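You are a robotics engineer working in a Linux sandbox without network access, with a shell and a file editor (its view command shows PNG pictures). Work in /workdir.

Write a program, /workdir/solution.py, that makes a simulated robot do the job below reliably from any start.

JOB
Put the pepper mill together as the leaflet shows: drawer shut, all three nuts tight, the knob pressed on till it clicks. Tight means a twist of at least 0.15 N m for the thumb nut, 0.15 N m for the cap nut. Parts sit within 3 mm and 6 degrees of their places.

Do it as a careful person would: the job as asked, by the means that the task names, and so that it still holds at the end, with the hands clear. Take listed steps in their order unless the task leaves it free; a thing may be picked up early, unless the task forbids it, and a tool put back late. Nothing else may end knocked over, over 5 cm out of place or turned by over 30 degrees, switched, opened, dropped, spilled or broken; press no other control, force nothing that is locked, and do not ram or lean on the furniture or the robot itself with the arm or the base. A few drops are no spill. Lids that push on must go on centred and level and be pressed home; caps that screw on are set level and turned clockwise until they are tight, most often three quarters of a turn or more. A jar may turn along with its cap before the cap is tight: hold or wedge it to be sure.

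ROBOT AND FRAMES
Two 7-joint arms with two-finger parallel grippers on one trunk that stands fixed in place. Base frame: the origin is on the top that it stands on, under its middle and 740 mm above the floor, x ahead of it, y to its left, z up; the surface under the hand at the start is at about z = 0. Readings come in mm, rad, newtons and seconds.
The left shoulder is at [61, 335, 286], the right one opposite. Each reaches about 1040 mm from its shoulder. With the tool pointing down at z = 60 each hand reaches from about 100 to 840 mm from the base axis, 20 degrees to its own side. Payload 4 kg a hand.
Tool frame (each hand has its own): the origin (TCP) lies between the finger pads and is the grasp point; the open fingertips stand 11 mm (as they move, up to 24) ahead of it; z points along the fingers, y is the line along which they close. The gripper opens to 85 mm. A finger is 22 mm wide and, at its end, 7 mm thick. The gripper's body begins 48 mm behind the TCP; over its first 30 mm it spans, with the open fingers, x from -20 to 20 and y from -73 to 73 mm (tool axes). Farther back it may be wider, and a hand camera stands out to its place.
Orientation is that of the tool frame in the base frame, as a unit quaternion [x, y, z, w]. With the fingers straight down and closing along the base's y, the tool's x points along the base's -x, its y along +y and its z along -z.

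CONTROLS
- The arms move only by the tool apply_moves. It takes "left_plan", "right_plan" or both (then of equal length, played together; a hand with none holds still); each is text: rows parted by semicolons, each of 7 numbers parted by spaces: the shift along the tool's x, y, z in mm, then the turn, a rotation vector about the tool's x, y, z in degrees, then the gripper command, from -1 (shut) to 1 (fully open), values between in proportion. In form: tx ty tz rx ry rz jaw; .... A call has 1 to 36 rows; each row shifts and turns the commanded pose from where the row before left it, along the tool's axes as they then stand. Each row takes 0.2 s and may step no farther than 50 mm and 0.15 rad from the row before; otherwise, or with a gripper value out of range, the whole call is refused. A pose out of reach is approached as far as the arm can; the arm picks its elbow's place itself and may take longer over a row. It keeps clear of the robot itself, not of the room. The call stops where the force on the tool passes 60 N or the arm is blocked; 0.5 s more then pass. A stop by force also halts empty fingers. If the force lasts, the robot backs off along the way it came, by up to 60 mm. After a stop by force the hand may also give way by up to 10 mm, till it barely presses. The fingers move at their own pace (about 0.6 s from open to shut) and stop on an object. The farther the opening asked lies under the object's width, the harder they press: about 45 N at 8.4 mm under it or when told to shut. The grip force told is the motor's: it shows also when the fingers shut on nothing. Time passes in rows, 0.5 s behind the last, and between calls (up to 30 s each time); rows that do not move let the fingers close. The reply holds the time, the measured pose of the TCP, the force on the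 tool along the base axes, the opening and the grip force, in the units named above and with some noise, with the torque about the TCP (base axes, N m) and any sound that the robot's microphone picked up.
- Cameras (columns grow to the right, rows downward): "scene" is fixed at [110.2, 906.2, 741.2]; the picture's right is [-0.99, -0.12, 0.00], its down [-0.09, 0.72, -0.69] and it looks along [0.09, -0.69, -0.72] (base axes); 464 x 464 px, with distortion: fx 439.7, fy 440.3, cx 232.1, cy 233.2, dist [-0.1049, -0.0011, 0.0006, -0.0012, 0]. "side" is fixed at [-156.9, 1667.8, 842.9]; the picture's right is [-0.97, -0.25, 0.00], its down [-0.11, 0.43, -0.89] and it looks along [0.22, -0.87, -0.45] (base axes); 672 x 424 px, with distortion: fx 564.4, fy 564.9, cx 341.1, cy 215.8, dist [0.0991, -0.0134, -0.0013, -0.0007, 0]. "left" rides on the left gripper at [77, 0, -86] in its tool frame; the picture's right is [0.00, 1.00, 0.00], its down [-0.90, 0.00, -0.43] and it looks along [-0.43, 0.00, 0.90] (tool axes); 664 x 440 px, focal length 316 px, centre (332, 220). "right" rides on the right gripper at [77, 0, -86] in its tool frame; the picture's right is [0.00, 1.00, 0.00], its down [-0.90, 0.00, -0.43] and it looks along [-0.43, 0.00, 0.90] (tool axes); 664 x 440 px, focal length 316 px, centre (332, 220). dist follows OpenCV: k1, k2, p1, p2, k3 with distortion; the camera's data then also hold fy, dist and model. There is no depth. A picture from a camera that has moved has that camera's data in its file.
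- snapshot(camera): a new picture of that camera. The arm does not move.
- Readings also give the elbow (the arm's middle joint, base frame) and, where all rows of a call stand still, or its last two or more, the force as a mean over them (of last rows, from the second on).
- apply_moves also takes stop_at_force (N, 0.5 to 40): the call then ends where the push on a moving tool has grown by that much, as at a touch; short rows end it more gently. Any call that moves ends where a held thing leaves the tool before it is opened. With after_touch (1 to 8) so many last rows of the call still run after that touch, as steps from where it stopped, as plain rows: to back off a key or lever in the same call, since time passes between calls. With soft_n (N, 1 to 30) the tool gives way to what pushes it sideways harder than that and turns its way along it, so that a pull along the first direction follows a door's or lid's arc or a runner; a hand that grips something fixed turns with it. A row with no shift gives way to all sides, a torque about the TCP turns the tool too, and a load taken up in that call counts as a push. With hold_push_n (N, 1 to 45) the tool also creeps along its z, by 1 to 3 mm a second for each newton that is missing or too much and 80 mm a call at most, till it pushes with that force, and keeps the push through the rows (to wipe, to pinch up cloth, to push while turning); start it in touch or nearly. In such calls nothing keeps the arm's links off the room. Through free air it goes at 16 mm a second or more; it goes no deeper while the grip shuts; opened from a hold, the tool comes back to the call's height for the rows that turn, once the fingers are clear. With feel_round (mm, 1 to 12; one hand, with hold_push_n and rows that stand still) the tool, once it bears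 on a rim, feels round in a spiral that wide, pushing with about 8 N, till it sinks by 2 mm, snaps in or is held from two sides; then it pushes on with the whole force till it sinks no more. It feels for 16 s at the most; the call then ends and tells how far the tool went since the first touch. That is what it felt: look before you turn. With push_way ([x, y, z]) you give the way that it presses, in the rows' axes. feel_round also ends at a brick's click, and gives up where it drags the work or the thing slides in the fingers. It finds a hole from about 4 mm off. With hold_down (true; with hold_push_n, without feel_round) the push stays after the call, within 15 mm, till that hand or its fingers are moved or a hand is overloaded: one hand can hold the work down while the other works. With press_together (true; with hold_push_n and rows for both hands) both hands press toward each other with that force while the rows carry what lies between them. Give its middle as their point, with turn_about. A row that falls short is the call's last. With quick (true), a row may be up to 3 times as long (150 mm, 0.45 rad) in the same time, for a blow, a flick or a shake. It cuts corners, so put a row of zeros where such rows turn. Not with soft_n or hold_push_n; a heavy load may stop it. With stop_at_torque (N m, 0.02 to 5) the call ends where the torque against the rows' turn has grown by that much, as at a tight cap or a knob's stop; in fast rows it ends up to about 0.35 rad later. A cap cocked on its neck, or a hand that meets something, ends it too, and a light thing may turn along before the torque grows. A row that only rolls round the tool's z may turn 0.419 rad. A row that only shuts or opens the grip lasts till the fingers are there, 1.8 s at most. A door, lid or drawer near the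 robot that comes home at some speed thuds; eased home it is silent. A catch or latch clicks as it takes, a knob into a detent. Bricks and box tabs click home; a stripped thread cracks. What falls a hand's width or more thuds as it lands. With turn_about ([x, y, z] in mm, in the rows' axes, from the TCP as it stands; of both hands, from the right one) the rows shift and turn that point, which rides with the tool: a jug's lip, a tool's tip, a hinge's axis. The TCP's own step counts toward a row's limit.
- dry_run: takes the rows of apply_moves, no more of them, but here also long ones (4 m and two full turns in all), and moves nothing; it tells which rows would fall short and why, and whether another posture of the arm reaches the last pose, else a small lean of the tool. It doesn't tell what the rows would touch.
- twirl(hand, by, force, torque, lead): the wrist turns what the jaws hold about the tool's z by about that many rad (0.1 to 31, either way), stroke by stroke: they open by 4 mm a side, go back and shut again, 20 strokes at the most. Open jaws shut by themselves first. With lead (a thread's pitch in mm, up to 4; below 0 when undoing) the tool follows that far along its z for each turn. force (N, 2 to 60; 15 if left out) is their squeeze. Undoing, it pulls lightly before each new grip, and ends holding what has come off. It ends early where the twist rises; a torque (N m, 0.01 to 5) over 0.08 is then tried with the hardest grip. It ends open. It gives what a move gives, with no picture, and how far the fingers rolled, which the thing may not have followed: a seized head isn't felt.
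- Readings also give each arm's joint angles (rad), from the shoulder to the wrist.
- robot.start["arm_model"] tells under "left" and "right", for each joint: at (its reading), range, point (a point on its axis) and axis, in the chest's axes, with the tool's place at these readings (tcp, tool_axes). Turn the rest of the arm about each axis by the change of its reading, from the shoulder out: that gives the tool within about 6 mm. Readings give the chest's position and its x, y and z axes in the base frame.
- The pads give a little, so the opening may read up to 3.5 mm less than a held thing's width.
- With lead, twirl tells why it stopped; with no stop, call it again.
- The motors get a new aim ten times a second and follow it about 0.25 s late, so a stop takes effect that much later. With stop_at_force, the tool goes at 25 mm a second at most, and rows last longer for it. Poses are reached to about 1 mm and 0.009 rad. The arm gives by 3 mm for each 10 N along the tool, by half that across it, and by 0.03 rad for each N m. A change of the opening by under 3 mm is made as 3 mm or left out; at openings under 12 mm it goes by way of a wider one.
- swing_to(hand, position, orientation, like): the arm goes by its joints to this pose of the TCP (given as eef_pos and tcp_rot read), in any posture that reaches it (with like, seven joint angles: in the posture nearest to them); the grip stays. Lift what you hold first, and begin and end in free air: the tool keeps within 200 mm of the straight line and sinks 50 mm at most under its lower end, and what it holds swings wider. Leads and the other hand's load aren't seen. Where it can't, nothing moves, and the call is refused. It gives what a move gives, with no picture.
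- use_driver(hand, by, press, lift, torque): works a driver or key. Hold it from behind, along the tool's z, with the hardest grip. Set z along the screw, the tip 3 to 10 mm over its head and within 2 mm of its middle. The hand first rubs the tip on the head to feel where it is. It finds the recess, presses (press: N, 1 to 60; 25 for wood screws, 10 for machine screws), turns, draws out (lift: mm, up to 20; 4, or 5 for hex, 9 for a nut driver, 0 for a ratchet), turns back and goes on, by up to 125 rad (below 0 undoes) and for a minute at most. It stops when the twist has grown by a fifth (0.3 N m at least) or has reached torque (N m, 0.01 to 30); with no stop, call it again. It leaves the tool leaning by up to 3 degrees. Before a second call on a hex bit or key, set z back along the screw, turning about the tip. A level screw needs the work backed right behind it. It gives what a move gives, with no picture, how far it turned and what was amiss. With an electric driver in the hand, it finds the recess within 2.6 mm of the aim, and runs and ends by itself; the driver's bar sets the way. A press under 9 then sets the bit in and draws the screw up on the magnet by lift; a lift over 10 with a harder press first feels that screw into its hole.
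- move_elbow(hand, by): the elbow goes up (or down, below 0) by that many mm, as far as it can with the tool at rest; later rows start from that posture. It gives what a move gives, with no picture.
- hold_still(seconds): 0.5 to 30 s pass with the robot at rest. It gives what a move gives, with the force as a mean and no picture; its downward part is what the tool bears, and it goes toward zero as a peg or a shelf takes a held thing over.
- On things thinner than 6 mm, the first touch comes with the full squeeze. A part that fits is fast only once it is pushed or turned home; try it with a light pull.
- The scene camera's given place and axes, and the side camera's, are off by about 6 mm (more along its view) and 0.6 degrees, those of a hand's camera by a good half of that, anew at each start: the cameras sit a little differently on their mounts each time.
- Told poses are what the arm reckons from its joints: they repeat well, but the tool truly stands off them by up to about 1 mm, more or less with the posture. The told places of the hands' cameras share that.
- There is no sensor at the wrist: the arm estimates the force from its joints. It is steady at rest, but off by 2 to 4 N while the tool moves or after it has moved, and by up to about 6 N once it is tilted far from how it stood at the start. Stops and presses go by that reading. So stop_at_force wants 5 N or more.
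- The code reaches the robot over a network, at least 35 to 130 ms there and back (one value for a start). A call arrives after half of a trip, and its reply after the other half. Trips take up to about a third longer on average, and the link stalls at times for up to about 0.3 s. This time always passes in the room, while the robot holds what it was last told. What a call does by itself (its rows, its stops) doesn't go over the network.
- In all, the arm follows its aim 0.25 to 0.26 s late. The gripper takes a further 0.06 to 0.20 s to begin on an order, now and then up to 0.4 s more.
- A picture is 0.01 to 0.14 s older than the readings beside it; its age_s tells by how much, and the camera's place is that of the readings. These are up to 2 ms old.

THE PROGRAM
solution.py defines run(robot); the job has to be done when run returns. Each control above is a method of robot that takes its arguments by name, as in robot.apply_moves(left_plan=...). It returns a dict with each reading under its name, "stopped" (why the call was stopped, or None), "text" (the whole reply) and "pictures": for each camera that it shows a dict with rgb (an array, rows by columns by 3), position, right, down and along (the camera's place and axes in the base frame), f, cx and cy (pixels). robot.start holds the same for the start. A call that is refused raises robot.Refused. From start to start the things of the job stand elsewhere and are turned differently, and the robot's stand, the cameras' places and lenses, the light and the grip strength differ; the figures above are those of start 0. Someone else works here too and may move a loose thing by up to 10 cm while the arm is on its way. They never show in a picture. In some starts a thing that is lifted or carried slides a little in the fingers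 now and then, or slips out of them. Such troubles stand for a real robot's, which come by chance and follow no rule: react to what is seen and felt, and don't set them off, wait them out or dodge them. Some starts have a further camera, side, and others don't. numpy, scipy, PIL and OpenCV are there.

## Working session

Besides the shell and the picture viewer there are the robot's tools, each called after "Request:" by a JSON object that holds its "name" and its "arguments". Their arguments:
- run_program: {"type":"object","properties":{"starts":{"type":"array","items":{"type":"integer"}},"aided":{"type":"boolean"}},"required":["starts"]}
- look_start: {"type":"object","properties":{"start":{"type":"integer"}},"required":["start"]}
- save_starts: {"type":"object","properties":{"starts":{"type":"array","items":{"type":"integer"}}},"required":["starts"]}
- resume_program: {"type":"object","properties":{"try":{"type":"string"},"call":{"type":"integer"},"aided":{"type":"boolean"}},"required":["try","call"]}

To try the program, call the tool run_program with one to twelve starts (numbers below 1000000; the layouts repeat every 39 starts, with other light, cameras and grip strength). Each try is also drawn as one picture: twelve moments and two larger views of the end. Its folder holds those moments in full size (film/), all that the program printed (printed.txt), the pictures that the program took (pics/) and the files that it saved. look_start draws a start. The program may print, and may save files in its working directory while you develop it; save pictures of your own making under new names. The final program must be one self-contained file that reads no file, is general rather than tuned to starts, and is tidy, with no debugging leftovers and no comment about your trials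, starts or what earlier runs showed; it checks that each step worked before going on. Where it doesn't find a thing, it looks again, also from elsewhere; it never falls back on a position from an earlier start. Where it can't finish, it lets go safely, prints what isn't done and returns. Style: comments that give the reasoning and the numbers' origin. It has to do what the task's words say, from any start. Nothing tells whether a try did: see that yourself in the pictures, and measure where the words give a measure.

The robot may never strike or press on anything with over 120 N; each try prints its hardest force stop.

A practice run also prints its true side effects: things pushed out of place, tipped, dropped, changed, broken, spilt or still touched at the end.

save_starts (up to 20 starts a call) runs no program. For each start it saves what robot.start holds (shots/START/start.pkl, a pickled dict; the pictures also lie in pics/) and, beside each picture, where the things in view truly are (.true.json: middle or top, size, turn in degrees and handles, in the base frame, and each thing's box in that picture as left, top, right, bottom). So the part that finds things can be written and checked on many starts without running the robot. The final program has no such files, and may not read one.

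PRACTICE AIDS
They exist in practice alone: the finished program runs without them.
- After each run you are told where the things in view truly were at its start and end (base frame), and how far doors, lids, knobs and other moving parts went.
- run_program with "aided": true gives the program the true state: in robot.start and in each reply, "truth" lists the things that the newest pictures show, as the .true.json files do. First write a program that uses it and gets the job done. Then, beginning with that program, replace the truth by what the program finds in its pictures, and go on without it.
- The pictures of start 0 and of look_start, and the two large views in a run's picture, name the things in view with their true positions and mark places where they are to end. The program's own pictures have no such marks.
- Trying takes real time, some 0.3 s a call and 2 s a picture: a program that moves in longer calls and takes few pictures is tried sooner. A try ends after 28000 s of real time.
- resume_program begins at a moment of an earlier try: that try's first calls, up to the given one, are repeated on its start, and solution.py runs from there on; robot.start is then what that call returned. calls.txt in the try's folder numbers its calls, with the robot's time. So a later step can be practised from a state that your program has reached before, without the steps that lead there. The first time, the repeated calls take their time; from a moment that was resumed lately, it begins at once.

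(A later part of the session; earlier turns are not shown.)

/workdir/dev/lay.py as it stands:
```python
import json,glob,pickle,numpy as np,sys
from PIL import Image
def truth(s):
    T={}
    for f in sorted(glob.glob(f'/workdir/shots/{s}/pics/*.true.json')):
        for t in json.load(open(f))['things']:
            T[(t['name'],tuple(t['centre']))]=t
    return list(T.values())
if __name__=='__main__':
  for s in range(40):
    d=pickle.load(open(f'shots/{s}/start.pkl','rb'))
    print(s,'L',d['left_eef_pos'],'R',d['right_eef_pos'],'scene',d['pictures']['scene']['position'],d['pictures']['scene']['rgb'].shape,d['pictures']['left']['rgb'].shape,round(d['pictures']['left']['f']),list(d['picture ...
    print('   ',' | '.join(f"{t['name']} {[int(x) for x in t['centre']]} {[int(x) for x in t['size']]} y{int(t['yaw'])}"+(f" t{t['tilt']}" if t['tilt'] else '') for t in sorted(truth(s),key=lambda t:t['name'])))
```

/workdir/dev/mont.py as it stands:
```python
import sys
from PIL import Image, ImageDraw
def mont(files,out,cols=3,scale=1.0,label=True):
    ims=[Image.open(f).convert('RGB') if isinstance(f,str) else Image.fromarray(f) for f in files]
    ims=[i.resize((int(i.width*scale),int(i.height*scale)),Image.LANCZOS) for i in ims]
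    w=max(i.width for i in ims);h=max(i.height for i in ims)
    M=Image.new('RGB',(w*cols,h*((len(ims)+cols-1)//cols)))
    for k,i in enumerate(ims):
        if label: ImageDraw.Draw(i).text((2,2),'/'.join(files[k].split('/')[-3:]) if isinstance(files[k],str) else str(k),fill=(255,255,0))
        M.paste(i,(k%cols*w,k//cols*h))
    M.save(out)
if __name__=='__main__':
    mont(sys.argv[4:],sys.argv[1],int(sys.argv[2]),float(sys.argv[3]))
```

```bash
cd /workdir; cat src/80_steps.py
```

```text
# ----------------------------------------------------------------------------
# Where the mill is built, and how the two hands share it
# ----------------------------------------------------------------------------

DRAWER_OUT = 106.0  # mm from home at which the drawer's back is just clear of the case's foot
CAGE = 26.0         # an opening that leaves the crank's 20 mm end a little play


def drawer_at(room, out, up):
    return room.case.pose @ shift(0, -out, up) @ room.parts["drawer"].goal


def turning_grip(hand, part, T):
    """The tool's pose round a nut. Strokes go half a turn clockwise, so the wrist starts wound the other way."""
    yaw = heading(T[:3, 3] - hand.arm.shoulder) + 75
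    return tool_down(T[:3, 3] + part.tips * Z, yaw) @ shift(z=-tip_ahead(part.holds[0].width))


def sweep(hand, part):
    """The postures of an arm that rolls its hand all round over a nut's place; None if it can't."""
    Q, usable = hand.arm.solve(turning_grip(hand, part, hand.room.case.pose @ part.goal), spare=0.06)
    Q = np.repeat(Q, 25, 0)
    Q[:, 6] = np.linspace(-3, 3, 25)
    mill = [hand.room.case, *hand.room.fitted()]
    return Q if usable[0] and hand.room.clearance(hand, Q, gripper_balls(34), mill).min() > 5 else None


def turners(room, nut):
    """The hands that can turn a nut, the better first. Turning swings the elbow some 200 mm to either side."""
    ranked = []
    for hand in room.hands:
        Q = sweep(hand, nut)
        if Q is not None:
            points = hand.arm.chain(Q[:1])[0][0]
            wall, reach = from_leaflet(points[3], room.leaflet), norm(points[6, :2] - points[0, :2])
            if wall > 250:
                ranked.append((max(350 - wall, 0) + abs(reach - 450) / 2, hand.name, hand))
    return [hand for *_, hand in sorted(ranked)]


def crank_plan(room, first=0.0):
    """Who turns the cap nut, the crank's heading on the case meanwhile, and the other tool's pose on the crank."""
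    cap, crank = room.parts["cap nut"], room.parts["crank"]
    grips = [shift(CRANK_REACH) @ turn(Z, aside) @ tool_down((-4, 0, -2), 180, tilt) @ shift(z=-tip_ahead(CAGE))
             for tilt in (80, 72, 88) for aside in (0, 20, -20)]
    ways = list(itertools.product(first + np.arange(-180, 180, 15), grips))
    tools = np.array([room.case.pose @ crank.goal @ turn(Z, yaw) @ grip for yaw, grip in ways])
    for turner in turners(room, cap):
        holder, balls = room.other(turner), gripper_balls(CAGE + 20)
        rated = [holder.rate(tools @ shift(z=-back), balls, [room.case, *room.fitted()]) for back in (0, NEAR)]
        centres, radii = holder.arm.balls(rated[0][0], gripper_balls(CAGE))
        apart = (from_balls(centres, *turner.arm.balls(sweep(turner, cap), gripper_balls(34))) - radii).min(1)
        gap = np.min([apart, rated[0][1], rated[1][1]], 0)
        cost = [abs(yaw - first) + 30 * (yaw != first) for yaw, _ in ways] + 3 * np.maximum(15 - gap, 0)
        if gap.max() > 4:
            return turner, *ways[np.where(gap > 4, cost, np.inf).argmin()]
    return None


def in_the_way(room, T):
    """The loose parts in the drawer's lane before that pose of the case, or too close to be taken once it is there."""
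    parts = []
    for part in room.resting([room.case]):
        points = carry(inv(T) @ part.pose, part.shape.sparse)
        if (part.name != "drawer" and from_box(points, *LANE).min() < 12
                or T is not room.case.pose and from_box(points, *FOOT).min() < (45 if part.symmetry else 25)):
            parts.append(part)
    return parts


def workable(room, T):
    """Whether every step can be done with the case in that pose."""
    case, drawer = room.case, room.parts["drawer"]
    grasp = fitting_grasps(drawer)[0]
    if room.from_furniture(carry(T, block((-55, 0, 55), (-196, -130, -62, 0, 62), (10, 60)))).min() < 20:
        return False
    with room.supposing({case: T, **dict.fromkeys(in_the_way(room, T))}):
        tools = [drawer_at(room, out, up) @ grasp.tool for out, up in ((DRAWER_OUT, 0), (0, 0), (-DRAWER_OUT, 132))]
        return (any(np.isfinite(reach_in(hand, drawer, tools, grasp.width, [case])).all() for hand in room.hands)
                and all(turners(room, room.parts[f"thumb nut {k}"]) for k in (1, 2)) and crank_plan(room) is not None)


def berths(room):
    """Poses of the case in which the mill can be built, from the least work to get it there to the most."""
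    here = room.case.pose
    places = np.r_[[here[:3, 3]], block(np.arange(150, 520, 30), np.arange(-240, 241, 30), [0])]
    stretch = np.max([np.abs(norm(places[:, :2] - hand.arm.shoulder[:2]) - 480) for hand in room.hands], 0)
    free = room.from_furniture(places)
    usable = (stretch < 195) & (free > 85) & (from_table_edge(room, places) > 50)
    cramped = np.maximum(stretch - 150, 0) / 12 + np.maximum(120 - free, 0) / 20
    options = [(cramped[0] + 4 * len(in_the_way(room, here)), here)] if stretch[0] < 205 else []
    for k, yaw in itertools.product(np.flatnonzero(usable), range(-180, 180, 30)):
        T = standing(*places[k, :2], yaw_of(here) + yaw)
        work = 8 + cramped[k] + norm(places[k] - here[:3, 3]) / 100 + abs(yaw) / 90 + 4 * len(in_the_way(room, T))
        options.append((work + room.whim(1)[0] / 4, T))
    return (T for _, T in sorted(options, key=lambda option: option[0]) if workable(room, T))


def case_carrier(room, T):
    """A hand and a grip that can take the case where it stands and set it down in that pose."""
    with room.supposing(dict.fromkeys(in_the_way(room, T))):
        for hand, grasp, _ in ranked_grasps(room, room.case):
            if np.isfinite(reach_in(hand, room.case, [T @ grasp.tool], grasp.width)[0]):
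                return hand, grasp
    return None


def make_room(room):
    """Brings the case to where both hands can work on it, if it isn't there, and clears the drawer's lane."""
    for _ in range(10):
        if room.berth is None or np.abs(room.berth - room.case.pose)[:3].sum() < 20 \
                and abs(yaw_of(inv(room.berth) @ room.case.pose)) < 10:
            room.berth = next((T for T in berths(room) if T is room.case.pose or case_carrier(room, T)), None)
        if room.berth is None:
            break
        parts = in_the_way(room, room.berth)
        if parts:
            restage(room, parts[room.chance.integers(len(parts))])
        elif room.berth is room.case.pose:
            return
        else:
            T, room.berth = room.berth, None
            carrier = case_carrier(room, T)
            if carrier:
                take(room, carrier[0], room.case, carrier[1])
                put_down(room, carrier[0], T)
    raise Trouble("no place where the drawer can go into the case")


# ----------------------------------------------------------------------------
# The leaflet's steps. Each can be run again after a miss and goes on from where things stand.
# ----------------------------------------------------------------------------

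# Where to try next when a part catches on an edge: rings 0.7 mm apart, which is about the parts' play.
PECKS = [radius * np.array([np.cos(angle), np.sin(angle), 0])
         for radius, count in ((0.7, 5), (1.4, 8), (2.1, 8)) for angle in np.arange(count) * 2 * np.pi / count]


def sight_work(room, hand, place=None):
    """One picture shows both the case and the load, so that the camera's own error drops out between them."""
    view = hand.look(place)
    sits = sight_load(hand, view)
    sight_case(room, view)
    if not sits:
        raise Trouble(f"the {hand.load.name} has slid in the fingers")


def come_off(part, why):
    part.seat, part.found, part.done = None, False, False
    return Trouble(f"the {part.name} {why}")


def slide_drawer(room):
    drawer = room.parts["drawer"]
    if drawer.seat is None:
        make_room(room)
        hand = fetch(room, drawer, lambda held: [drawer_at(room, DRAWER_OUT, 0)])

        def at(out, up):
            return drawer_at(room, out, up) @ inv(hand.held)

        hand.go(at(-DRAWER_OUT, 132))  # from before the case its camera sees too little of it
        sight_work(room, hand)
        hand.go(at(DRAWER_OUT, 75))
        hand.line(at(DRAWER_OUT, 2.5), 15)  # the opening is 7 mm higher than the drawer's body, 2.7 than its front
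        if not sight_load(hand, hand.look()):
            raise Trouble("the drawer has slid in the fingers")
        try:
            if not hand.line(at(40, 2.5), 3, stop_at_force=7):
                raise Trouble("the drawer has caught")
            sight_case(room, hand.look())
        except Trouble:
            hand.line(at(DRAWER_OUT, 2.5), 10)
            raise
        hand.line(at(10, 1), 6)
        hand.line(at(-1, 1), 2)
        let_go(hand)
        room.set_seat(drawer, drawer.goal)
        hand.way_out, room.berth = hand.aim[:3, 3] + 60 * Z, None
    shut_drawer(room)


def shut_drawer(room):
    """Looks whether the drawer is home, and if it isn't, pushes it there by its knob."""
    drawer, mill = room.parts["drawer"], [room.case, *room.fitted()]
    grasp = fitting_grasps(drawer)[0]
    hand = min(room.hands, key=lambda h: reach_in(h, drawer, [drawer.pose @ grasp.tool], grasp.width, mill)[0])
    drawer.done = False
    for _ in range(3):
        hand.go(drawer.pose @ grasp.tool @ shift(z=-60))
        hand.fingers(60)
        view = hand.look()
        sight_case(room, view)
        seat = sight_fitted(room, view, drawer, (0, 8, 0, 0, 0, 0))
        if seat is None:
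            raise come_off(drawer, "is not in the case")
        room.set_seat(drawer, seat)
        if drawer.goal[1, 3] - seat[1, 3] < 1.2:
            drawer.done = True
            return
        hand.fingers(grasp.width + SPARE)
        hand.line(drawer.pose @ grasp.tool, 4, stop_at_force=10)
        hand.fingers(0)
        hand.line(drawer_at(room, -1.5, 0) @ grasp.tool, 2)
        hand.fingers(grasp.width + SPARE)
    raise Trouble("the drawer does not shut")


def lower(hand, goal, within):
    """Lowers the load toward a pose by touch, trying beside where it catches; how high over it that ends."""
    centre = aside = np.zeros(3)
    lowest, pecks = np.inf, None
    for count in range(26):
        # The crank's square has 7 degrees of play, so its tries are also turned a little.
        twist = 4 * ((count + 1) % 3 - 1) if hand.load.name == "crank" else 0
        tool = pose(aside) @ goal @ turn(Z, twist) @ inv(hand.held)
        hand.line(shift(z=hand.aim[2, 3] - tool[2, 3] + (4 if count else -3)) @ tool)
        hand.line(shift(z=-3) @ tool, 1.2, stop_at_force=6)
        height = hand.tool[2, 3] - tool[2, 3]
        if height < within:
            return height
        if height < lowest - 2.5:  # past one edge and on the next
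            lowest, centre, pecks = height, aside, itertools.cycle(PECKS)
        aside = centre + next(pecks)
    raise Trouble(f"the {hand.load.name} catches {height:.0f} mm over its place")


def bring(room, part, seat, within=2.5):
    """Fetches a part and lowers it on the mill. seat() is its pose on the case, by the latest picture."""
    def goals(held):  # a round part is so turned that the fingers close across the line of the posts
        spins = [0] if part.symmetry == 360 else np.array([0, 180]) - (0 if part.symmetry else yaw_of(inv(held)))
        return [room.case.pose @ seat() @ turn(Z, spin) for spin in spins]

    hand = fetch(room, part, goals)
    k = reach_in(hand, part, goals(hand.held) @ inv(hand.held), hand.gripped, [room.case, *room.fitted()]).argmin()

    def at(height):
        T = goals(hand.held)[k]
        return shift(z=height - T[2, 3]) @ T @ inv(hand.held)

    top = max(carry(p.pose, p.shape.hull)[:, 2].max() for p in [room.case, *room.fitted()])
    hand.go(at(top + 20))
    sight_work(room, hand)
    sight_work(room, hand, at(part.ledges[0] + 8))
    return hand, lower(hand, goals(hand.held)[k], within)


def leave(room, hand, seat):
    """Lets go of a part on the mill and looks whether it stays as it should."""
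    part = hand.load
    let_go(hand, 10)
    room.set_seat(part, seat)
    hand.back_out()
    view = hand.look()
    sight_case(room, view)
    seen = sight_fitted(room, view, part)
    if seen is None or norm((inv(seat) @ seen)[:3, 3]) > 3 or lean(seen) > 8:
        raise come_off(part, "does not sit as it should")


def on_shaft(room, part, yaw=0.0):
    """A part's place on the case, but centred on the shaft's top as that stands."""
    return standing(*room.parts["shaft"].seat[:2, 3], yaw, part.goal[2, 3])


def stack(room, name):
    """The parts that are simply set in or on: ring burr, shaft, hopper, bridge and spacer."""
    part = room.parts[name]

    def seat():
        return on_shaft(room, part) if SHAFT_TOP in part.ledges else part.goal

    if part.seat is None:
        leave(room, bring(room, part, seat)[0], seat())
    part.done = True


def start_nut(room, nut):
    def seat():
        return on_shaft(room, nut) if SHAFT_TOP in nut.ledges else nut.goal

    if nut.seat is None:
        hand, height = bring(room, nut, seat, RUN_DOWN + 2.5)
        leave(room, hand, shift(z=height) @ seat())


def screw_down(room, hand, nut, short=0.0):
    """Turns a nut down till it is tight, or till it is so many mm short of its seat."""
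    tight = False
    for _ in range(8):
        hand.go(turning_grip(hand, nut, nut.pose) @ shift(z=-30))
        hand.fingers(34)
        view = hand.look()
        sight_case(room, view)
        seen = sight_fitted(room, view, nut, (0.2, 0.2, 4, 0, 0, 0))
        if seen is None:
            raise come_off(nut, "is not on its thread")
        room.set_seat(nut, shift(z=seen[2, 3] - nut.seat[2, 3]) @ nut.seat)
        left = seen[2, 3] - nut.goal[2, 3]
        if short and (tight or left < short + 0.4) or tight and left < 2:
            nut.done = not short
            return
        if not hand.line(turning_grip(hand, nut, nut.pose), 4, stop_at_force=10):
            raise Trouble(f"the fingers met something on their way to the {nut.name}")
        reply = hand.call("twirl", hand=hand.name, by=min(2 * np.pi * (left - short), 31.0) if short else 31.0,
                          force=20, torque=TIGHT, lead=1.0)
        hand.aim, hand.asked, tight = hand.tool, hand.opening, bool(reply["stopped"])
    raise Trouble(f"the {nut.name} does not go down")


TIGHT = 0.35


def thumb_nuts(room):
    """The bridge rocks on the hopper's rim, so the first nut is only drawn tight when the second is down too."""
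    first, second = room.parts["thumb nut 1"], room.parts["thumb nut 2"]
    for nut, short in ((first, 0.6), (second, 0), (first, 0)):
        if not nut.done:
            start_nut(room, nut)
            hands = turners(room, nut)
            if not hands:
                raise Trouble(f"no hand has room to turn the {nut.name}")
            screw_down(room, hands[0], nut, short)


def set_square(room, hand, yaw):
    """Feels for the flats of the shaft's square and turns them to that heading on the case."""
    def at(angle, back=0.0):
        place = carry(room.parts["shaft"].pose, (0, 0, SQUARE_FOOT + 2.5 - SHAFT_FOOT))
        return tool_down(place, angle) @ shift(z=-tip_ahead(8) - back)

    middle = angle = heading(room.case.pose[:3, 3] - hand.arm.shoulder)
    guesses, misfit = middle + np.arange(-45, 45), np.zeros(90)
    hand.go(at(angle, NEAR))
    hand.fingers(20)
    sight_case(room, hand.look())
    for _ in range(8):
        if not hand.line(at(angle), 5, stop_at_force=10):
            raise Trouble("the fingers met something on their way to the shaft")
        hand.fingers(0)
        if hand.opening < 7.5:  # across the flats, within 4 degrees
            hand.line(at(angle + wrap(yaw_of(room.case.pose) + yaw - angle, 90)))
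            return hand.fingers(20)
        off = np.radians(guesses - angle)
        misfit = misfit / 2 + (7 * (np.abs(np.cos(off)) + np.abs(np.sin(off))) - hand.opening) ** 2
        angle = guesses[misfit.argmin()]
        hand.fingers(20)
    raise Trouble("the flats of the shaft's square are not to be felt")


def planned(room, first=0.0):
    plan = crank_plan(room, first)
    if plan is None:
        raise Trouble("the hands have no room to hold the crank and turn the cap nut")
    return plan


def fit_crank(room):
    crank = room.parts["crank"]
    if crank.seat is None:
        hand, yaw, _ = planned(room)
        set_square(room, hand, yaw)
        leave(room, bring(room, crank, lambda: on_shaft(room, crank, yaw))[0], on_shaft(room, crank, yaw))
    crank.done = True


def turn_crank(room, hand, wanted):
    """Looks at the crank and turns it by its hub to the heading wanted(present heading)."""
    crank = room.parts["crank"]
    for _ in range(6):
        # Rolling by rows swings the elbow out, so the way is made in parts, each about the arm's own bearing.
        by = np.clip(wrap(wanted(yaw_of(crank.seat)) - yaw_of(crank.seat)), -70, 70)
        bearing = heading(crank.pose[:3, 3] - hand.arm.shoulder)
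        grasp = min(fitting_grasps(crank), key=lambda g: abs(wrap(yaw_of(crank.pose @ g.tool) + by / 2 - bearing)))
        hand.go(crank.pose @ grasp.tool @ shift(z=-NEAR - 10))
        hand.fingers(50)
        view = hand.look()
        sight_case(room, view)
        before, now = yaw_of(crank.seat), sight_crank(room, view)
        room.set_seat(crank, on_shaft(room, crank, now))
        by = np.clip(wrap(wanted(now) - now), -70, 70)
        if abs(by) < 2:
            return
        if abs(wrap(now - before)) < 15 and hand.line(crank.pose @ grasp.tool, 5, stop_at_force=10):
            hand.fingers(grasp.width - 4)
            hand.line(crank.pose @ turn(Z, by) @ grasp.tool)
            hand.fingers(40)
    raise Trouble("the crank does not turn")


def fit_cap(room):
    """The shaft would turn along with the cap nut, so the other hand's fingers stand round the crank's end."""
    cap, crank = room.parts["cap nut"], room.parts["crank"]
    if cap.done:
        return
    start_nut(room, cap)
    turn_crank(room, planned(room)[0], lambda now: planned(room, now)[1])
    turner, _, grip = planned(room, yaw_of(crank.seat))
    holder = room.other(turner)
    holder.go(crank.pose @ grip @ shift(z=-NEAR))
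    holder.fingers(CAGE + 20)
    if not holder.line(crank.pose @ grip, 4, stop_at_force=10):
        raise Trouble("the fingers met something on their way to the crank's end")
    holder.fingers(CAGE)
    holder.stays = True
    try:
        screw_down(room, turner, cap)
    finally:
        turner.park()
        holder.fingers(CAGE + 20)
        holder.back_out()
        holder.stays = False


def fit_knob(room):
    """The crank is first laid along the bridge, as the leaflet draws it."""
    knob, crank = room.parts["knob"], room.parts["crank"]

    def seat():
        return crank.seat @ inv(crank.goal) @ knob.goal

    if knob.done:
        return
    turn_crank(room, planned(room)[0], lambda now: 0.0)
    hand, _ = bring(room, knob, seat, 10)
    hand.press(30, 15)  # push fits take 24 N at the most
    leave(room, hand, seat())
    knob.done = True
```

```bash
cd /workdir; cat dev/logwrap.py dev/t5.py dev/u.py
```

```text
import pickle, time, os, traceback
class LogRobot:
    def __init__(s, robot):
        s.r=robot; s.start=dict(robot.start); s.Refused=robot.Refused; s.n=0; s.f=open('log.txt','w',buffering=1); s.pics=[]; s.room=None
        if 'arm_model' not in s.start: s.start['arm_model']=pickle.load(open('/workdir/shots/0/start.pkl','rb'))['arm_model']
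        s.st=s.start; s.truth=s.start.get('truth'); s.t0=time.time(); os.makedirs('v',exist_ok=True)
    def note(s,*a): s.f.write('   # '+' '.join(str(np.round(x,2).tolist()) if isinstance(x,(np.ndarray,float,np.floating)) else str(x) for x in a)+'\n')
    def __getattr__(s,name):
        def f(**k):
            try: r=getattr(s.r,name)(**k)
            except s.Refused as e: s.note('REFUSED',name,e); raise
            s.n+=1
            if r.get('truth'): s.truth=r['truth']
            if name=='snapshot':
                h=k['camera'];P=dict(r['pictures'][h]);P.update(hand=h,truth=r.get('truth'),opening=s.st.get(h+'_width'),n=s.n,state={a:b for a,b in s.st.items() if a not in('pictures','text','truth','arm_model')})
                if s.room:
                    P['mounts']={a:b.copy() for a,b in s.room.mounts.items()};P['leaflet']=s.room.leaflet
                    P['parts']={p.name:(p.pose,p.found,p.seat) for p in s.room.parts.values()};P['stack']=[f.name for f in traceback.extract_stack()[:-2] if f.name in globals()][2:];P['target']=target();P['loads']={x.name:(x.load.name,x.held) for x in s.room.hands if x.load}
                pickle.dump(P,open('v/%04d.pkl'%s.n,'wb'));s.f.write('%d snap %s\n'%(s.n,h));return r
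            s.st=r;h=k.get('hand') or ('left' if 'left_plan' in k else 'right')
            ex=[l for l in r['text'].split('\n') if not l.startswith(('time_s','left_','right_','chest','left joints','right joints','hardest','stops so'))]
            o={a:(round(b,2) if isinstance(b,float) else b) for a,b in k.items() if a not in('hand','left_plan','right_plan','position','orientation','like')}
            R=Rotation.from_quat(r[h+'_tcp_rot']).as_matrix();q=r[h+'_joint angles']
            s.f.write('%d %.0fs %s %s %s%s yaw%.1f tilt%.1f F%s Tz%.2f w%.1f q3=%.2f q7=%.2f %s\n'%(s.n,r['time_s'],name[:5],h[0],o or '',r[h+'_eef_pos'],np.degrees(np.arctan2(R[1,0],R[0,0])),np.degrees(np.arccos(min(1,-R[2,2]))),r[h+'_ft_force'],r[h+'_wrist_torque'][2],r[h+'_width'],q[2],q[6],' | '.join(ex) and '!! '+' | '.join(ex)))
            return r
        return f
LOG=[None]
def note(*a):
    if LOG[0]: LOG[0].note(*a)
def six(T): return np.r_[T[:3,3],np.degrees(Rotation.from_matrix(T[:3,:3]).as_euler('xyz'))]
def true_pose(t,part): return standing(*t['centre'][:2],t['yaw'],t['foot_top_z'][0])@shift(*-part.shape.middle[:2])
NM={'case':'mill case','drawer':'mill drawer','shaft':'burr shaft','bridge':'bridge bar','spacer':'spacer sleeve','knob':'wooden knob'}
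def truth_of(part,near=None):
    c=[t for t in LOG[0].truth or [] if t['name']==NM.get(part.name,part.name.rstrip(' 12'))]
    near=part.pose if near is None else near
    return min(c,key=lambda t:0 if near is None else norm(np.array(t['centre'])-carry(near,part.shape.middle))) if c else None
def off_truth(part,T):
    t=truth_of(part,T)
    return (np.round(carry(T,part.shape.middle)-t['centre'],1),t['tilt']) if t else (np.zeros(3),None)
def target():
    import sys;f=sys._getframe()
    while f:
        for k in('part','nut'):
            if isinstance(f.f_locals.get(k),Part): return f.f_locals[k].name
        f=f.f_back
_Room,_run,_print,_attempt=Room,run,print,attempt
def Room(r): r.room=_Room(r);return r.room
NP=[0]
def print(*a):
    note('PRINT',*a);NP[0]+=1
    if NP[0]<4 or 'Not done' in str(a[0]): _print(*a)
def attempt(room,step,*a,**k): note('=====',step.__name__,*[getattr(x,'name',x) for x in a]);return _attempt(room,step,*a,**k)
def main(L): _run(L)
def run(robot):
    LOG[0]=L=LogRobot(robot)
    try: main(L)
    except Exception: L.note(traceback.format_exc());print(traceback.format_exc()[-300:])
    L.note('real',time.time()-L.t0,'cpu',time.process_time())
def find_leaflet(room,views):
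    t=[t for t in room.robot.start['truth'] if t['name']=='leaflet'][0];return standing(*t['centre'][:2],t['yaw']+90)@shift(-96.5)
NS=[0]
def spot(room,view,parts):
    NS[0]+=1
    for p in parts:
        if p.name=='knob' and NS[0]<10:
            t=truth_of(p)
            if t: p.later=t
            continue
        c=[t for t in LOG[0].truth if t['name']==NM.get(p.name,p.name.rstrip(' 12'))]
        if p.name=='knob' and NS[0]==10: p.pose,p.found=true_pose(p.later,p),True;continue
        twin=[q for q in room.parts.values() if q is not p and q.shape is p.shape and q.found]
        c=[t for t in c if t['tilt']<5 and t['foot_top_z'][0]<3 and not any(norm(q.pose[:2,3]-t['centre'][:2])<10 for q in twin)]
        if p.found and any(norm(true_pose(t,p)[:3,3]-p.pose[:3,3])<6 for t in c): continue
        for t in c:
            if view.shows(view.pixels(np.array([t['centre']])))[0]:
                if p.pose is not None: note('SPOT',p.name,p.found,six(true_pose(t,p)),'was',six(p.pose))
                p.pose,p.found=true_pose(t,p),True
                if p is room.case: room.set_case(p.pose)
                break
SH=[]
_fit=fit
def fit(*a,**k):
    r=_fit(*a,**k);SH.append(round(r[1],2));return r
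_sl,_sc,_sd,_sf,_fm=sight_loose,sight_case,sight_load,sight_fitted,fit_mount
def fit_mount(sh,T,views,r):
    T,s=_fm(sh,T,views,r);note('calib',six(inv(MOUNT)@views[0].mounts[views[0].hand]),six(T),np.array(s));return T,s
def sight_loose(room,view,part):
    SH.clear()
    try: _sl(room,view,part)
    finally: note('loose',part.name,SH[:1],*off_truth(part,part.pose))
def sight_case(room,view):
    SH.clear();T=room.case.pose
    try: _sc(room,view)
    except Trouble:
        if norm(off_truth(room.case,T)[0])>5: raise
        note('OVERRULE case');room.case.found=True;room.set_case(T)
    s=room.parts['shaft'].seat;note('case',SH,'moved',six(inv(T)@room.case.pose)[[0,1,5]],off_truth(room.case,room.case.pose)[0],'' if s is None else s[:2,3])
def sight_load(hand,view):
    SH.clear();H=hand.held;ok=_sd(hand,view);d,tilt=off_truth(hand.load,view.tool@H)
    note('load',hand.load.name,ok,SH[0],max(SH[1:]),six(hand.held)[:3]-six(H)[:3],six(inv(H)@hand.held)[3:],'before',d,tilt,'after',off_truth(hand.load,view.tool@hand.held)[0])
    if not ok and norm(d)<1.8 and (tilt or 0)<3: note('OVERRULE load');hand.held=H;return True
    return ok
def sight_fitted(room,view,part,*a):
    SH.clear();r=_sf(room,view,part,*a);d,tilt=off_truth(part,part.pose)
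    note('fitted',part.name,SH,None if r is None else six(inv(part.seat)@r),'true off',-d,tilt)
    if (r is None or not a and(norm((inv(part.seat)@r)[:3,3])>3 or lean(r)>8)) and norm(d)<3.2 and (tilt or 0)<7: note('OVERRULE fitted');return shift(z=-d[2])@part.seat
    return r
def main(L):
    global TIGHT
    c=[t for t in L.truth if t['name']=='mill case'][0];TIGHT=(.25,.35,.5,.8)[int(c['centre'][0]+c['centre'][1])%4];note('TIGHT',TIGHT)
    _run(L)
import pickle,numpy as np,cv2,sys
sys.path.insert(0,'/workdir/dev')
from mont import mont
from lay import truth
np.set_printoptions(suppress=True,precision=2,linewidth=170)
def start(s): return pickle.load(open(f'/workdir/shots/{s}/start.pkl','rb'))
def proj(P,X):
    v=np.asarray(X,float)-P['position'];z=v@P['along'];x=v@P['right']/z;y=v@P['down']/z
    if 'dist' in P:
        k=P['dist'];r=x*x+y*y;g=1+k[0]*r+k[1]*r*r;x,y=x*g,y*g
    return np.stack([P['cx']+P['f']*x,P['cy']+P.get('fy',P['f'])*y],-1)
def ray(P,u,v):
    x,y=(u-P['cx'])/P['f'],(v-P['cy'])/P['f']
    if 'dist' in P:
        x0,y0=x,y
        for i in range(5):
            r=x*x+y*y;g=1+P['dist'][0]*r+P['dist'][1]*r*r;x,y=x0/g,y0/g
    d=P['along']+x*P['right']+y*P['down'];return d/np.linalg.norm(d)
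def tri(obs):
    A=np.zeros((3,3));b=np.zeros(3)
    for P,u,v in obs:
        d=ray(P,u,v);M=np.eye(3)-np.outer(d,d);A+=M;b+=M@P['position']
    return np.linalg.solve(A,b)
def load(pat='[0-9]*'):
    import glob,types
    m=types.ModuleType('S');src=''.join(open(f).read() for f in sorted(glob.glob('/workdir/src/'+pat+'.py')))
    open('/tmp/S_all.py','w').write(src);exec(compile(src,'/tmp/S_all.py','exec'),m.__dict__);return m
def overlay(S,v,items,z=3,pad=20,size=None,draw=True):
    pts=[v.pixels(S.carry(T,S.Outline(sh,T,v).points)) for sh,T in items];A=np.concatenate(pts+[np.clip(v.pixels(S.carry(items[0][1],items[0][0].middle))[None],10,[650,430])])
    lo=np.maximum(A.min(0)-pad,0).astype(int);hi=np.minimum(A.max(0)+pad,[664,440]).astype(int)
    if size: z=size/(hi-lo).max()
    im=cv2.resize(v.rgb[lo[1]:hi[1],lo[0]:hi[0]],None,fx=z,fy=z,interpolation=cv2.INTER_CUBIC)
    im=(255*(im/255.)**.7).astype(np.uint8)
    if draw:
      for p in A[:-1]: cv2.circle(im,tuple((((p-lo+.5)*z-.5)*16).astype(int)),12,(0,255,0),-1,cv2.LINE_AA,4)
    return im
def views(S,run,nums=None,mounts=None):
    import glob
    out=[]
    for f in sorted(glob.glob(f'/workdir/runs/{run}/v/*.pkl')):
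        if nums is not None and int(f[-8:-4]) not in nums: continue
        P=pickle.load(open(f,'rb'));h=P['hand'];v=S.View(P['rgb'],h,S.pose(P['state'][h+'_eef_pos'],S.Rotation.from_quat(P['state'][h+'_tcp_rot']).as_matrix()),P['opening'],mounts or P['mounts']);v.P=P;v.n=P['n'];out.append(v)
    return out
def six(T):
    from scipy.spatial.transform import Rotation
    return np.r_[T[:3,3],np.degrees(Rotation.from_matrix(T[:3,:3]).as_euler('xyz'))]
```

```bash
cd /workdir; for s in 4 8 12 19 27 31 1 0; do echo "#### $s"; grep -E "PRINT|OVERRULE|=====|real" runs/009_start$s/log.txt | cut -c1-150 | uniq -c | sed 's/^ *//'; done
```

```text
#### 4
1    # ===== first_look
1    # ===== make_room
1    # PRINT make_room: the crank or a neighbour of it has been moved
1    # ===== calibrate left
1    # ===== calibrate right
1    # ===== slide_drawer
3    # PRINT slide_drawer: the drawer has caught
1    # PRINT slide_drawer: the case or a neighbour of it has been moved
1    # ===== stack ring burr
1    # ===== stack shaft
1    # ===== stack hopper
1    # OVERRULE fitted
1    # ===== stack bridge
1    # PRINT stack: no clear way for the left hand
1    # ===== thumb_nuts
4    # PRINT thumb_nuts: the case is not where it was
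1    # ===== stack spacer
8    # PRINT stack: swing_to was refused: it found no way there; nothing moved
1    # PRINT Not done: spacer, crank, cap nut, knob
1    # real 2079.76 cpu 30.16
#### 8
1    # ===== first_look
1    # ===== make_room
1    # ===== calibrate left
1    # ===== calibrate right
1    # ===== slide_drawer
1    # PRINT slide_drawer: the drawer is not where it was
1    # PRINT slide_drawer: the drawer has caught
1    # PRINT slide_drawer: the drawer has slid in the fingers
1    # PRINT slide_drawer: the drawer has caught
1    # OVERRULE load
1    # PRINT slide_drawer: the drawer has slipped out of the left hand
2    # PRINT slide_drawer: the drawer has slid in the fingers
1    # PRINT slide_drawer: the drawer has caught
1    # PRINT Not done: drawer, ring burr, shaft, hopper, bridge, thumb nut 1, thumb nut 2, spacer, crank, cap nut, knob
1    # real 533.75 cpu 16.99
#### 12
1    # ===== first_look
1    # ===== make_room
1    # ===== calibrate left
1    # ===== calibrate right
1    # ===== slide_drawer
2    # PRINT slide_drawer: the case is not where it was
1    # OVERRULE load
1    # PRINT slide_drawer: the case is not where it was
1    # OVERRULE load
1    # PRINT slide_drawer: the case is not where it was
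1    # OVERRULE load
1    # PRINT slide_drawer: the case is not where it was
1    # PRINT slide_drawer: the drawer is not where it was
2    # OVERRULE load
1    # PRINT slide_drawer: the drawer has caught
2    # OVERRULE load
1    # PRINT slide_drawer: the case is not where it was
1    # PRINT Not done: drawer, ring burr, shaft, hopper, bridge, thumb nut 1, thumb nut 2, spacer, crank, cap nut, knob
1    # real 922.5 cpu 23.56
#### 19
1    # ===== first_look
1    # ===== make_room
1    # ===== calibrate left
1    # ===== calibrate right
1    # ===== slide_drawer
1    # ===== stack ring burr
1    # ===== stack shaft
1    # OVERRULE fitted
1    # ===== stack hopper
1    # ===== stack bridge
1    # ===== thumb_nuts
1    # ===== stack spacer
1    # ===== fit_crank
1    # PRINT fit_crank: the crank does not sit as it should
7    # PRINT fit_crank: swing_to was refused: it found no way there; nothing moved
1    # PRINT Not done: crank, cap nut, knob
1    # real 2124.68 cpu 52.95
#### 27
1    # ===== first_look
1    # ===== make_room
1    # OVERRULE load
1    # ===== calibrate left
1    # ===== calibrate right
1    # ===== slide_drawer
1    # PRINT slide_drawer: the drawer has caught
1    # OVERRULE load
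1    # PRINT slide_drawer: the drawer has caught
1    # OVERRULE load
1    # PRINT slide_drawer: the case is not where it was
1    # ===== stack ring burr
1    # PRINT stack: the ring burr or a neighbour of it has been moved
3    # PRINT stack: swing_to was refused: it found no way there; nothing moved
1    # ===== stack shaft
1    # OVERRULE fitted
1    # ===== stack hopper
1    # OVERRULE fitted
1    # ===== stack bridge
1    # ===== thumb_nuts
1    # ===== stack spacer
1    # OVERRULE fitted
1    # ===== fit_crank
1    # ===== fit_cap
2    # OVERRULE load
1    # ===== fit_knob
2    # OVERRULE load
1    # ===== shut_drawer
1    # real 2705.52 cpu 49.37
#### 31
1    # ===== first_look
1    # ===== make_room
1    # ===== calibrate left
1    # ===== calibrate right
1    # ===== slide_drawer
1    # PRINT slide_drawer: the case is not where it was
1    # ===== stack ring burr
1    # PRINT stack: the ring burr or a neighbour of it has been moved
1    # ===== stack shaft
1    # ===== stack hopper
1    # OVERRULE fitted
1    # ===== stack bridge
1    # PRINT stack: the bridge catches 47 mm over its place
1    # PRINT stack: the bridge is not where it was
6    # PRINT stack: not found: bridge
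1    # PRINT Not done: bridge, thumb nut 1, thumb nut 2, spacer, crank, cap nut, knob
1    # real 1949.34 cpu 79.07
#### 1
1    # ===== first_look
1    # ===== make_room
1    # PRINT make_room: the cap nut or a neighbour of it has been moved
1    # ===== calibrate left
1    # ===== calibrate right
1    # ===== slide_drawer
1    # PRINT slide_drawer: the drawer has caught
1    # OVERRULE load
1    # PRINT slide_drawer: the case is not where it was
1    # PRINT slide_drawer: the case has slipped out of the right hand
1    # ===== stack ring burr
1    # ===== stack shaft
1    # OVERRULE load
1    # ===== stack hopper
1    # ===== stack bridge
1    # ===== thumb_nuts
1    # PRINT thumb_nuts: the thumb nut 2 has slipped out of the right hand
7    # PRINT thumb_nuts: not found: thumb nut 2
1    # PRINT Not done: thumb nut 1, thumb nut 2, spacer, crank, cap nut, knob
1    # real 2195.13 cpu 62.35
#### 0
1    # ===== first_look
1    # ===== make_room
1    # ===== calibrate left
1    # ===== calibrate right
1    # ===== slide_drawer
1    # OVERRULE case
1    # ===== stack ring burr
1    # ===== stack shaft
1    # ===== stack hopper
1    # OVERRULE fitted
1    # ===== stack bridge
1    # ===== thumb_nuts
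1    # PRINT thumb_nuts: the thumb nut 2 or a neighbour of it has been moved
3    # PRINT thumb_nuts: the case is not where it was
1    # ===== stack spacer
1    # ===== fit_crank
1    # ===== fit_cap
3    # PRINT fit_cap: the cap nut does not go down
1    # ===== fit_knob
1    # PRINT fit_knob: the knob has slipped out of the left hand
7    # PRINT fit_knob: not found: knob
1    # PRINT Not done: knob
1    # real 8139.71 cpu 85.6
```

```bash
cd /workdir; sec(){ awk -v a="$2" -v b="$3" '$0~"===== "a{p=1} $0~"===== "b{p=0} p' runs/009_start$1/log.txt; }; sec 4 slide_drawer stack | grep -v swing | cut -c1-210 | head -75
```

```text
   # ===== slide_drawer
98 174s apply r [351.5, -205.9, 220.0] yaw157.9 tilt0.2 F[0.1, -3.4, 1.2] Tz0.04 w33.7 q3=-0.02 q7=2.36 
100 183s apply r [227.4, -32.4, 138.5] yaw53.2 tilt0.2 F[0.9, -2.4, 1.4] Tz0.04 w33.7 q3=0.00 q7=-0.13 
101 snap right
   # loose drawer [0.68] [1.1, 0.8, -0.2] 0
102 184s apply r [228.3, -31.8, 77.9] yaw53.2 tilt0.3 F[-0.2, -1.6, 2.8] Tz0.09 w33.7 q3=-0.00 q7=-0.13 
103 185s apply r [228.4, -31.6, 78.4] yaw53.2 tilt0.2 F[-0.6, -1.1, 3.0] Tz0.11 w33.7 q3=-0.00 q7=-0.13 
104 snap right
   # loose drawer [0.53] [0.7, 0.9, -0.2] 0
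105 186s apply r [228.3, -31.6, 73.0] yaw52.7 tilt0.2 F[0.4, -2.2, 2.3] Tz0.39 w33.7 q3=0.00 q7=-0.14 
106 188s apply r {'stop_at_force': 10}[228.3, -31.8, 38.2] yaw52.7 tilt0.3 F[-0.3, -3.0, 2.5] Tz0.38 w33.7 q3=0.00 q7=-0.14 
107 190s apply r [228.3, -31.8, 38.3] yaw52.7 tilt0.2 F[0.7, -3.6, 2.1] Tz0.27 w17.5 q3=0.00 q7=-0.14 
108 190s apply r [228.7, -31.8, 78.8] yaw52.7 tilt0.3 F[-1.3, -2.0, 0.2] Tz-0.07 w17.5 q3=-0.01 q7=-0.14 
110 197s apply r [343.5, -178.2, 178.1] yaw-73.2 tilt0.3 F[-1.5, -0.5, 1.2] Tz0.06 w17.5 q3=0.03 q7=-1.76 
111 snap right
   # load drawer True 0.84 0.87 [0.78, -0.35, 0.32] [-0.2, -0.13, 0.25] before [0.0, -0.8, 0.3] 1 after [0.5, -1.4, -0.0]
   # case [0.89] moved [-0.11, -0.23, 0.02] [0.0, -0.6, -1.0] 
114 203s apply r [403.9, -381.2, 48.7] yaw-73.5 tilt0.2 F[-1.3, -1.1, 1.0] Tz0.22 w17.5 q3=0.04 q7=-1.09 
115 204s apply r [403.7, -381.4, 48.8] yaw-73.6 tilt0.2 F[-1.2, -1.0, 1.1] Tz0.20 w17.5 q3=0.04 q7=-1.09 
116 snap right
   # load drawer True 0.82 0.88 [0.23, -0.24, 0.16] [-0.28, 0.03, 0.17] before [1.0, -1.3, -0.0] 0 after [1.3, -1.4, -0.2]
117 205s apply r {'stop_at_force': 7}[403.0, -377.7, 49.6] yaw-73.6 tilt0.2 F[-0.6, -2.1, -0.2] Tz-0.02 w17.5 q3=0.04 q7=-1.10 !! stopped in row 4 (right hand): the force on the tool changed by as much as was a
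118 206s apply r [403.3, -381.5, 49.0] yaw-73.6 tilt0.6 F[-1.0, -2.4, -1.1] Tz0.04 w17.5 q3=0.02 q7=-1.07 
   # PRINT slide_drawer: the drawer has caught
119 207s apply r [402.9, -380.5, 121.9] yaw-73.5 tilt0.6 F[1.8, -1.3, -1.6] Tz0.09 w17.5 q3=0.04 q7=-1.09 
122 214s apply r [274.3, -22.3, 78.5] yaw29.5 tilt0.3 F[0.2, -1.1, 1.8] Tz0.22 w17.5 q3=-0.01 q7=-0.45 
123 snap right
   # load drawer True 0.83 0.9 [0.81, -0.18, 0.28] [-0.86, 0.04, -0.11] before [1.1, 1.4, 0.8] 1 after [1.5, 1.8, 0.5]
124 216s apply r [273.5, -22.6, 47.7] yaw29.5 tilt1.3 F[-0.7, -2.4, 1.6] Tz0.19 w17.5 q3=-0.02 q7=-0.43 
125 219s apply r {'stop_at_force': 6}[274.0, -22.3, 38.0] yaw29.5 tilt1.3 F[-0.5, -2.2, 2.9] Tz0.21 w17.5 q3=-0.01 q7=-0.43 !! stopped in row 9 (right hand): the force on the tool changed by as much as was aske
126 220s apply r [274.0, -22.3, 38.0] yaw29.5 tilt1.3 F[-0.4, -2.2, 2.5] Tz0.23 w33.3 q3=-0.01 q7=-0.43 
127 221s apply r [274.0, -22.0, 79.1] yaw29.5 tilt1.2 F[-0.5, -2.3, 0.6] Tz-0.12 w33.3 q3=-0.02 q7=-0.44 
128 221s apply r [274.1, -22.5, 78.5] yaw29.5 tilt1.3 F[-0.1, -3.3, 1.2] Tz-0.08 w33.3 q3=-0.02 q7=-0.44 
129 snap right
   # loose drawer [0.58] [1.3, 0.5, -0.2] 0
130 223s apply r [274.1, -22.5, 78.5] yaw29.5 tilt1.3 F[0.0, -3.4, 1.2] Tz-0.08 w33.3 q3=-0.02 q7=-0.44 
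132 225s apply r [274.5, -21.7, 138.1] yaw30.1 tilt0.2 F[-1.1, -2.4, 0.2] Tz-0.13 w33.3 q3=-0.02 q7=-0.45 
133 snap right
   # loose drawer [0.68] [1.3, 0.1, -0.2] 0
134 226s apply r [273.7, -22.3, 78.0] yaw30.1 tilt0.3 F[-0.9, -4.7, 3.1] Tz0.27 w33.3 q3=-0.02 q7=-0.45 
135 227s apply r [273.8, -22.1, 78.3] yaw30.1 tilt0.2 F[-1.0, -4.7, 3.2] Tz0.27 w33.3 q3=-0.02 q7=-0.45 
136 snap right
   # loose drawer [0.57] [1.5, 0.1, -0.2] 0
137 228s apply r [273.8, -21.7, 72.9] yaw30.1 tilt0.3 F[-1.1, -1.3, 2.1] Tz0.10 w33.3 q3=-0.02 q7=-0.46 
138 230s apply r {'stop_at_force': 10}[273.6, -22.1, 37.9] yaw30.1 tilt0.3 F[0.7, -1.7, 4.6] Tz0.30 w33.3 q3=-0.01 q7=-0.46 
139 232s apply r [273.6, -22.1, 37.9] yaw30.6 tilt0.3 F[0.3, -2.0, 1.8] Tz0.12 w17.5 q3=-0.01 q7=-0.45 
140 233s apply r [273.8, -22.1, 78.7] yaw30.6 tilt0.2 F[1.1, -2.0, -1.1] Tz-0.06 w17.5 q3=-0.02 q7=-0.45 
142 238s apply r [343.8, -178.4, 178.0] yaw-73.5 tilt0.2 F[-0.8, -2.5, 1.1] Tz-0.04 w17.5 q3=0.02 q7=-1.77 
143 snap right
   # load drawer True 0.76 0.91 [0.35, -0.59, 0.28] [-0.19, 0.11, -0.26] before [-0.4, -0.9, -0.3] 0 after [0.3, -1.0, -0.5]
   # case [0.92] moved [0.66, 4.59, -0.08] [0.4, -0.1, -1.0] 
146 244s apply r [403.5, -376.7, 48.2] yaw-73.4 tilt0.0 F[0.4, -3.6, 1.8] Tz0.20 w17.5 q3=0.02 q7=-1.12 
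147 245s apply r [403.4, -376.7, 48.4] yaw-73.4 tilt0.0 F[-0.2, -3.5, 3.2] Tz0.13 w17.5 q3=0.02 q7=-1.12 
148 snap right
   # load drawer True 0.83 0.91 [0.08, -0.26, 0.28] [-0.29, -0.02, 0.06] before [0.8, -1.2, 0.0] 1 after [1.1, -1.1, -0.3]
149 250s apply r {'stop_at_force': 7}[385.5, -317.6, 48.7] yaw-73.3 tilt0.0 F[-1.4, -3.4, 1.2] Tz0.01 w17.5 q3=0.04 q7=-1.26 !! stopped in row 22 (right hand): the force on the tool changed by as much as was as
150 252s apply r [403.2, -377.5, 49.5] yaw-73.3 tilt0.7 F[0.9, -0.7, 0.3] Tz0.00 w17.5 q3=0.01 q7=-1.09 
   # PRINT slide_drawer: the drawer has caught
151 254s apply r [403.4, -377.0, 122.6] yaw-73.3 tilt0.6 F[-1.5, -1.9, 0.9] Tz-0.04 w17.5 q3=0.03 q7=-1.10 
154 261s apply r [275.1, -21.6, 78.0] yaw30.3 tilt0.3 F[1.8, -3.2, 2.1] Tz0.12 w17.5 q3=-0.01 q7=-0.44 
155 snap right
   # load drawer True 0.37 0.39 [-1.14, -0.04, -0.01] [0.06, 0.07, -0.38] before [-0.4, 1.5, -8.4] 15 after [-1.3, 1.0, -8.4]
156 262s apply r [275.3, -21.7, 47.6] yaw30.6 tilt0.6 F[1.5, -2.7, 3.1] Tz-0.01 w17.5 q3=-0.02 q7=-0.43 
157 264s apply r {'stop_at_force': 6}[275.9, -21.5, 38.1] yaw30.5 tilt0.7 F[1.7, -2.5, 6.5] Tz0.06 w17.5 q3=-0.02 q7=-0.43 
158 266s apply r [275.8, -21.4, 38.1] yaw30.5 tilt0.6 F[0.6, -1.2, 1.5] Tz0.05 w33.3 q3=-0.03 q7=-0.42 
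159 267s apply r [274.2, -22.6, 77.9] yaw30.5 tilt0.2 F[0.4, -3.5, 1.3] Tz0.05 w33.3 q3=-0.02 q7=-0.44 
160 268s apply r [274.4, -22.3, 77.8] yaw30.5 tilt0.3 F[0.2, -3.3, 1.6] Tz0.05 w33.3 q3=-0.02 q7=-0.44 
161 snap right
   # loose drawer [0.56] [0.4, 0.0, -0.2] 0
162 269s apply r [274.3, -22.4, 77.7] yaw30.5 tilt0.3 F[0.3, -3.3, 1.6] Tz0.06 w33.3 q3=-0.02 q7=-0.44 
164 271s apply r [275.2, -22.0, 138.4] yaw32.7 tilt0.1 F[-1.0, -2.6, 0.2] Tz-0.18 w33.3 q3=-0.04 q7=-0.40 
165 snap right
   # SPOT case True [333.0, -142.0, 0.0, 0.0, 0.0, 16.0] was [351.35, -201.09, 0.0, -0.03, 0.01, 16.53]
   # loose drawer [0.7] [0.4, -0.1, -0.2] 0
166 273s apply r [274.7, -22.1, 78.1] yaw32.7 tilt0.1 F[-0.5, -2.4, 3.1] Tz0.03 w33.3 q3=-0.03 q7=-0.41 
```

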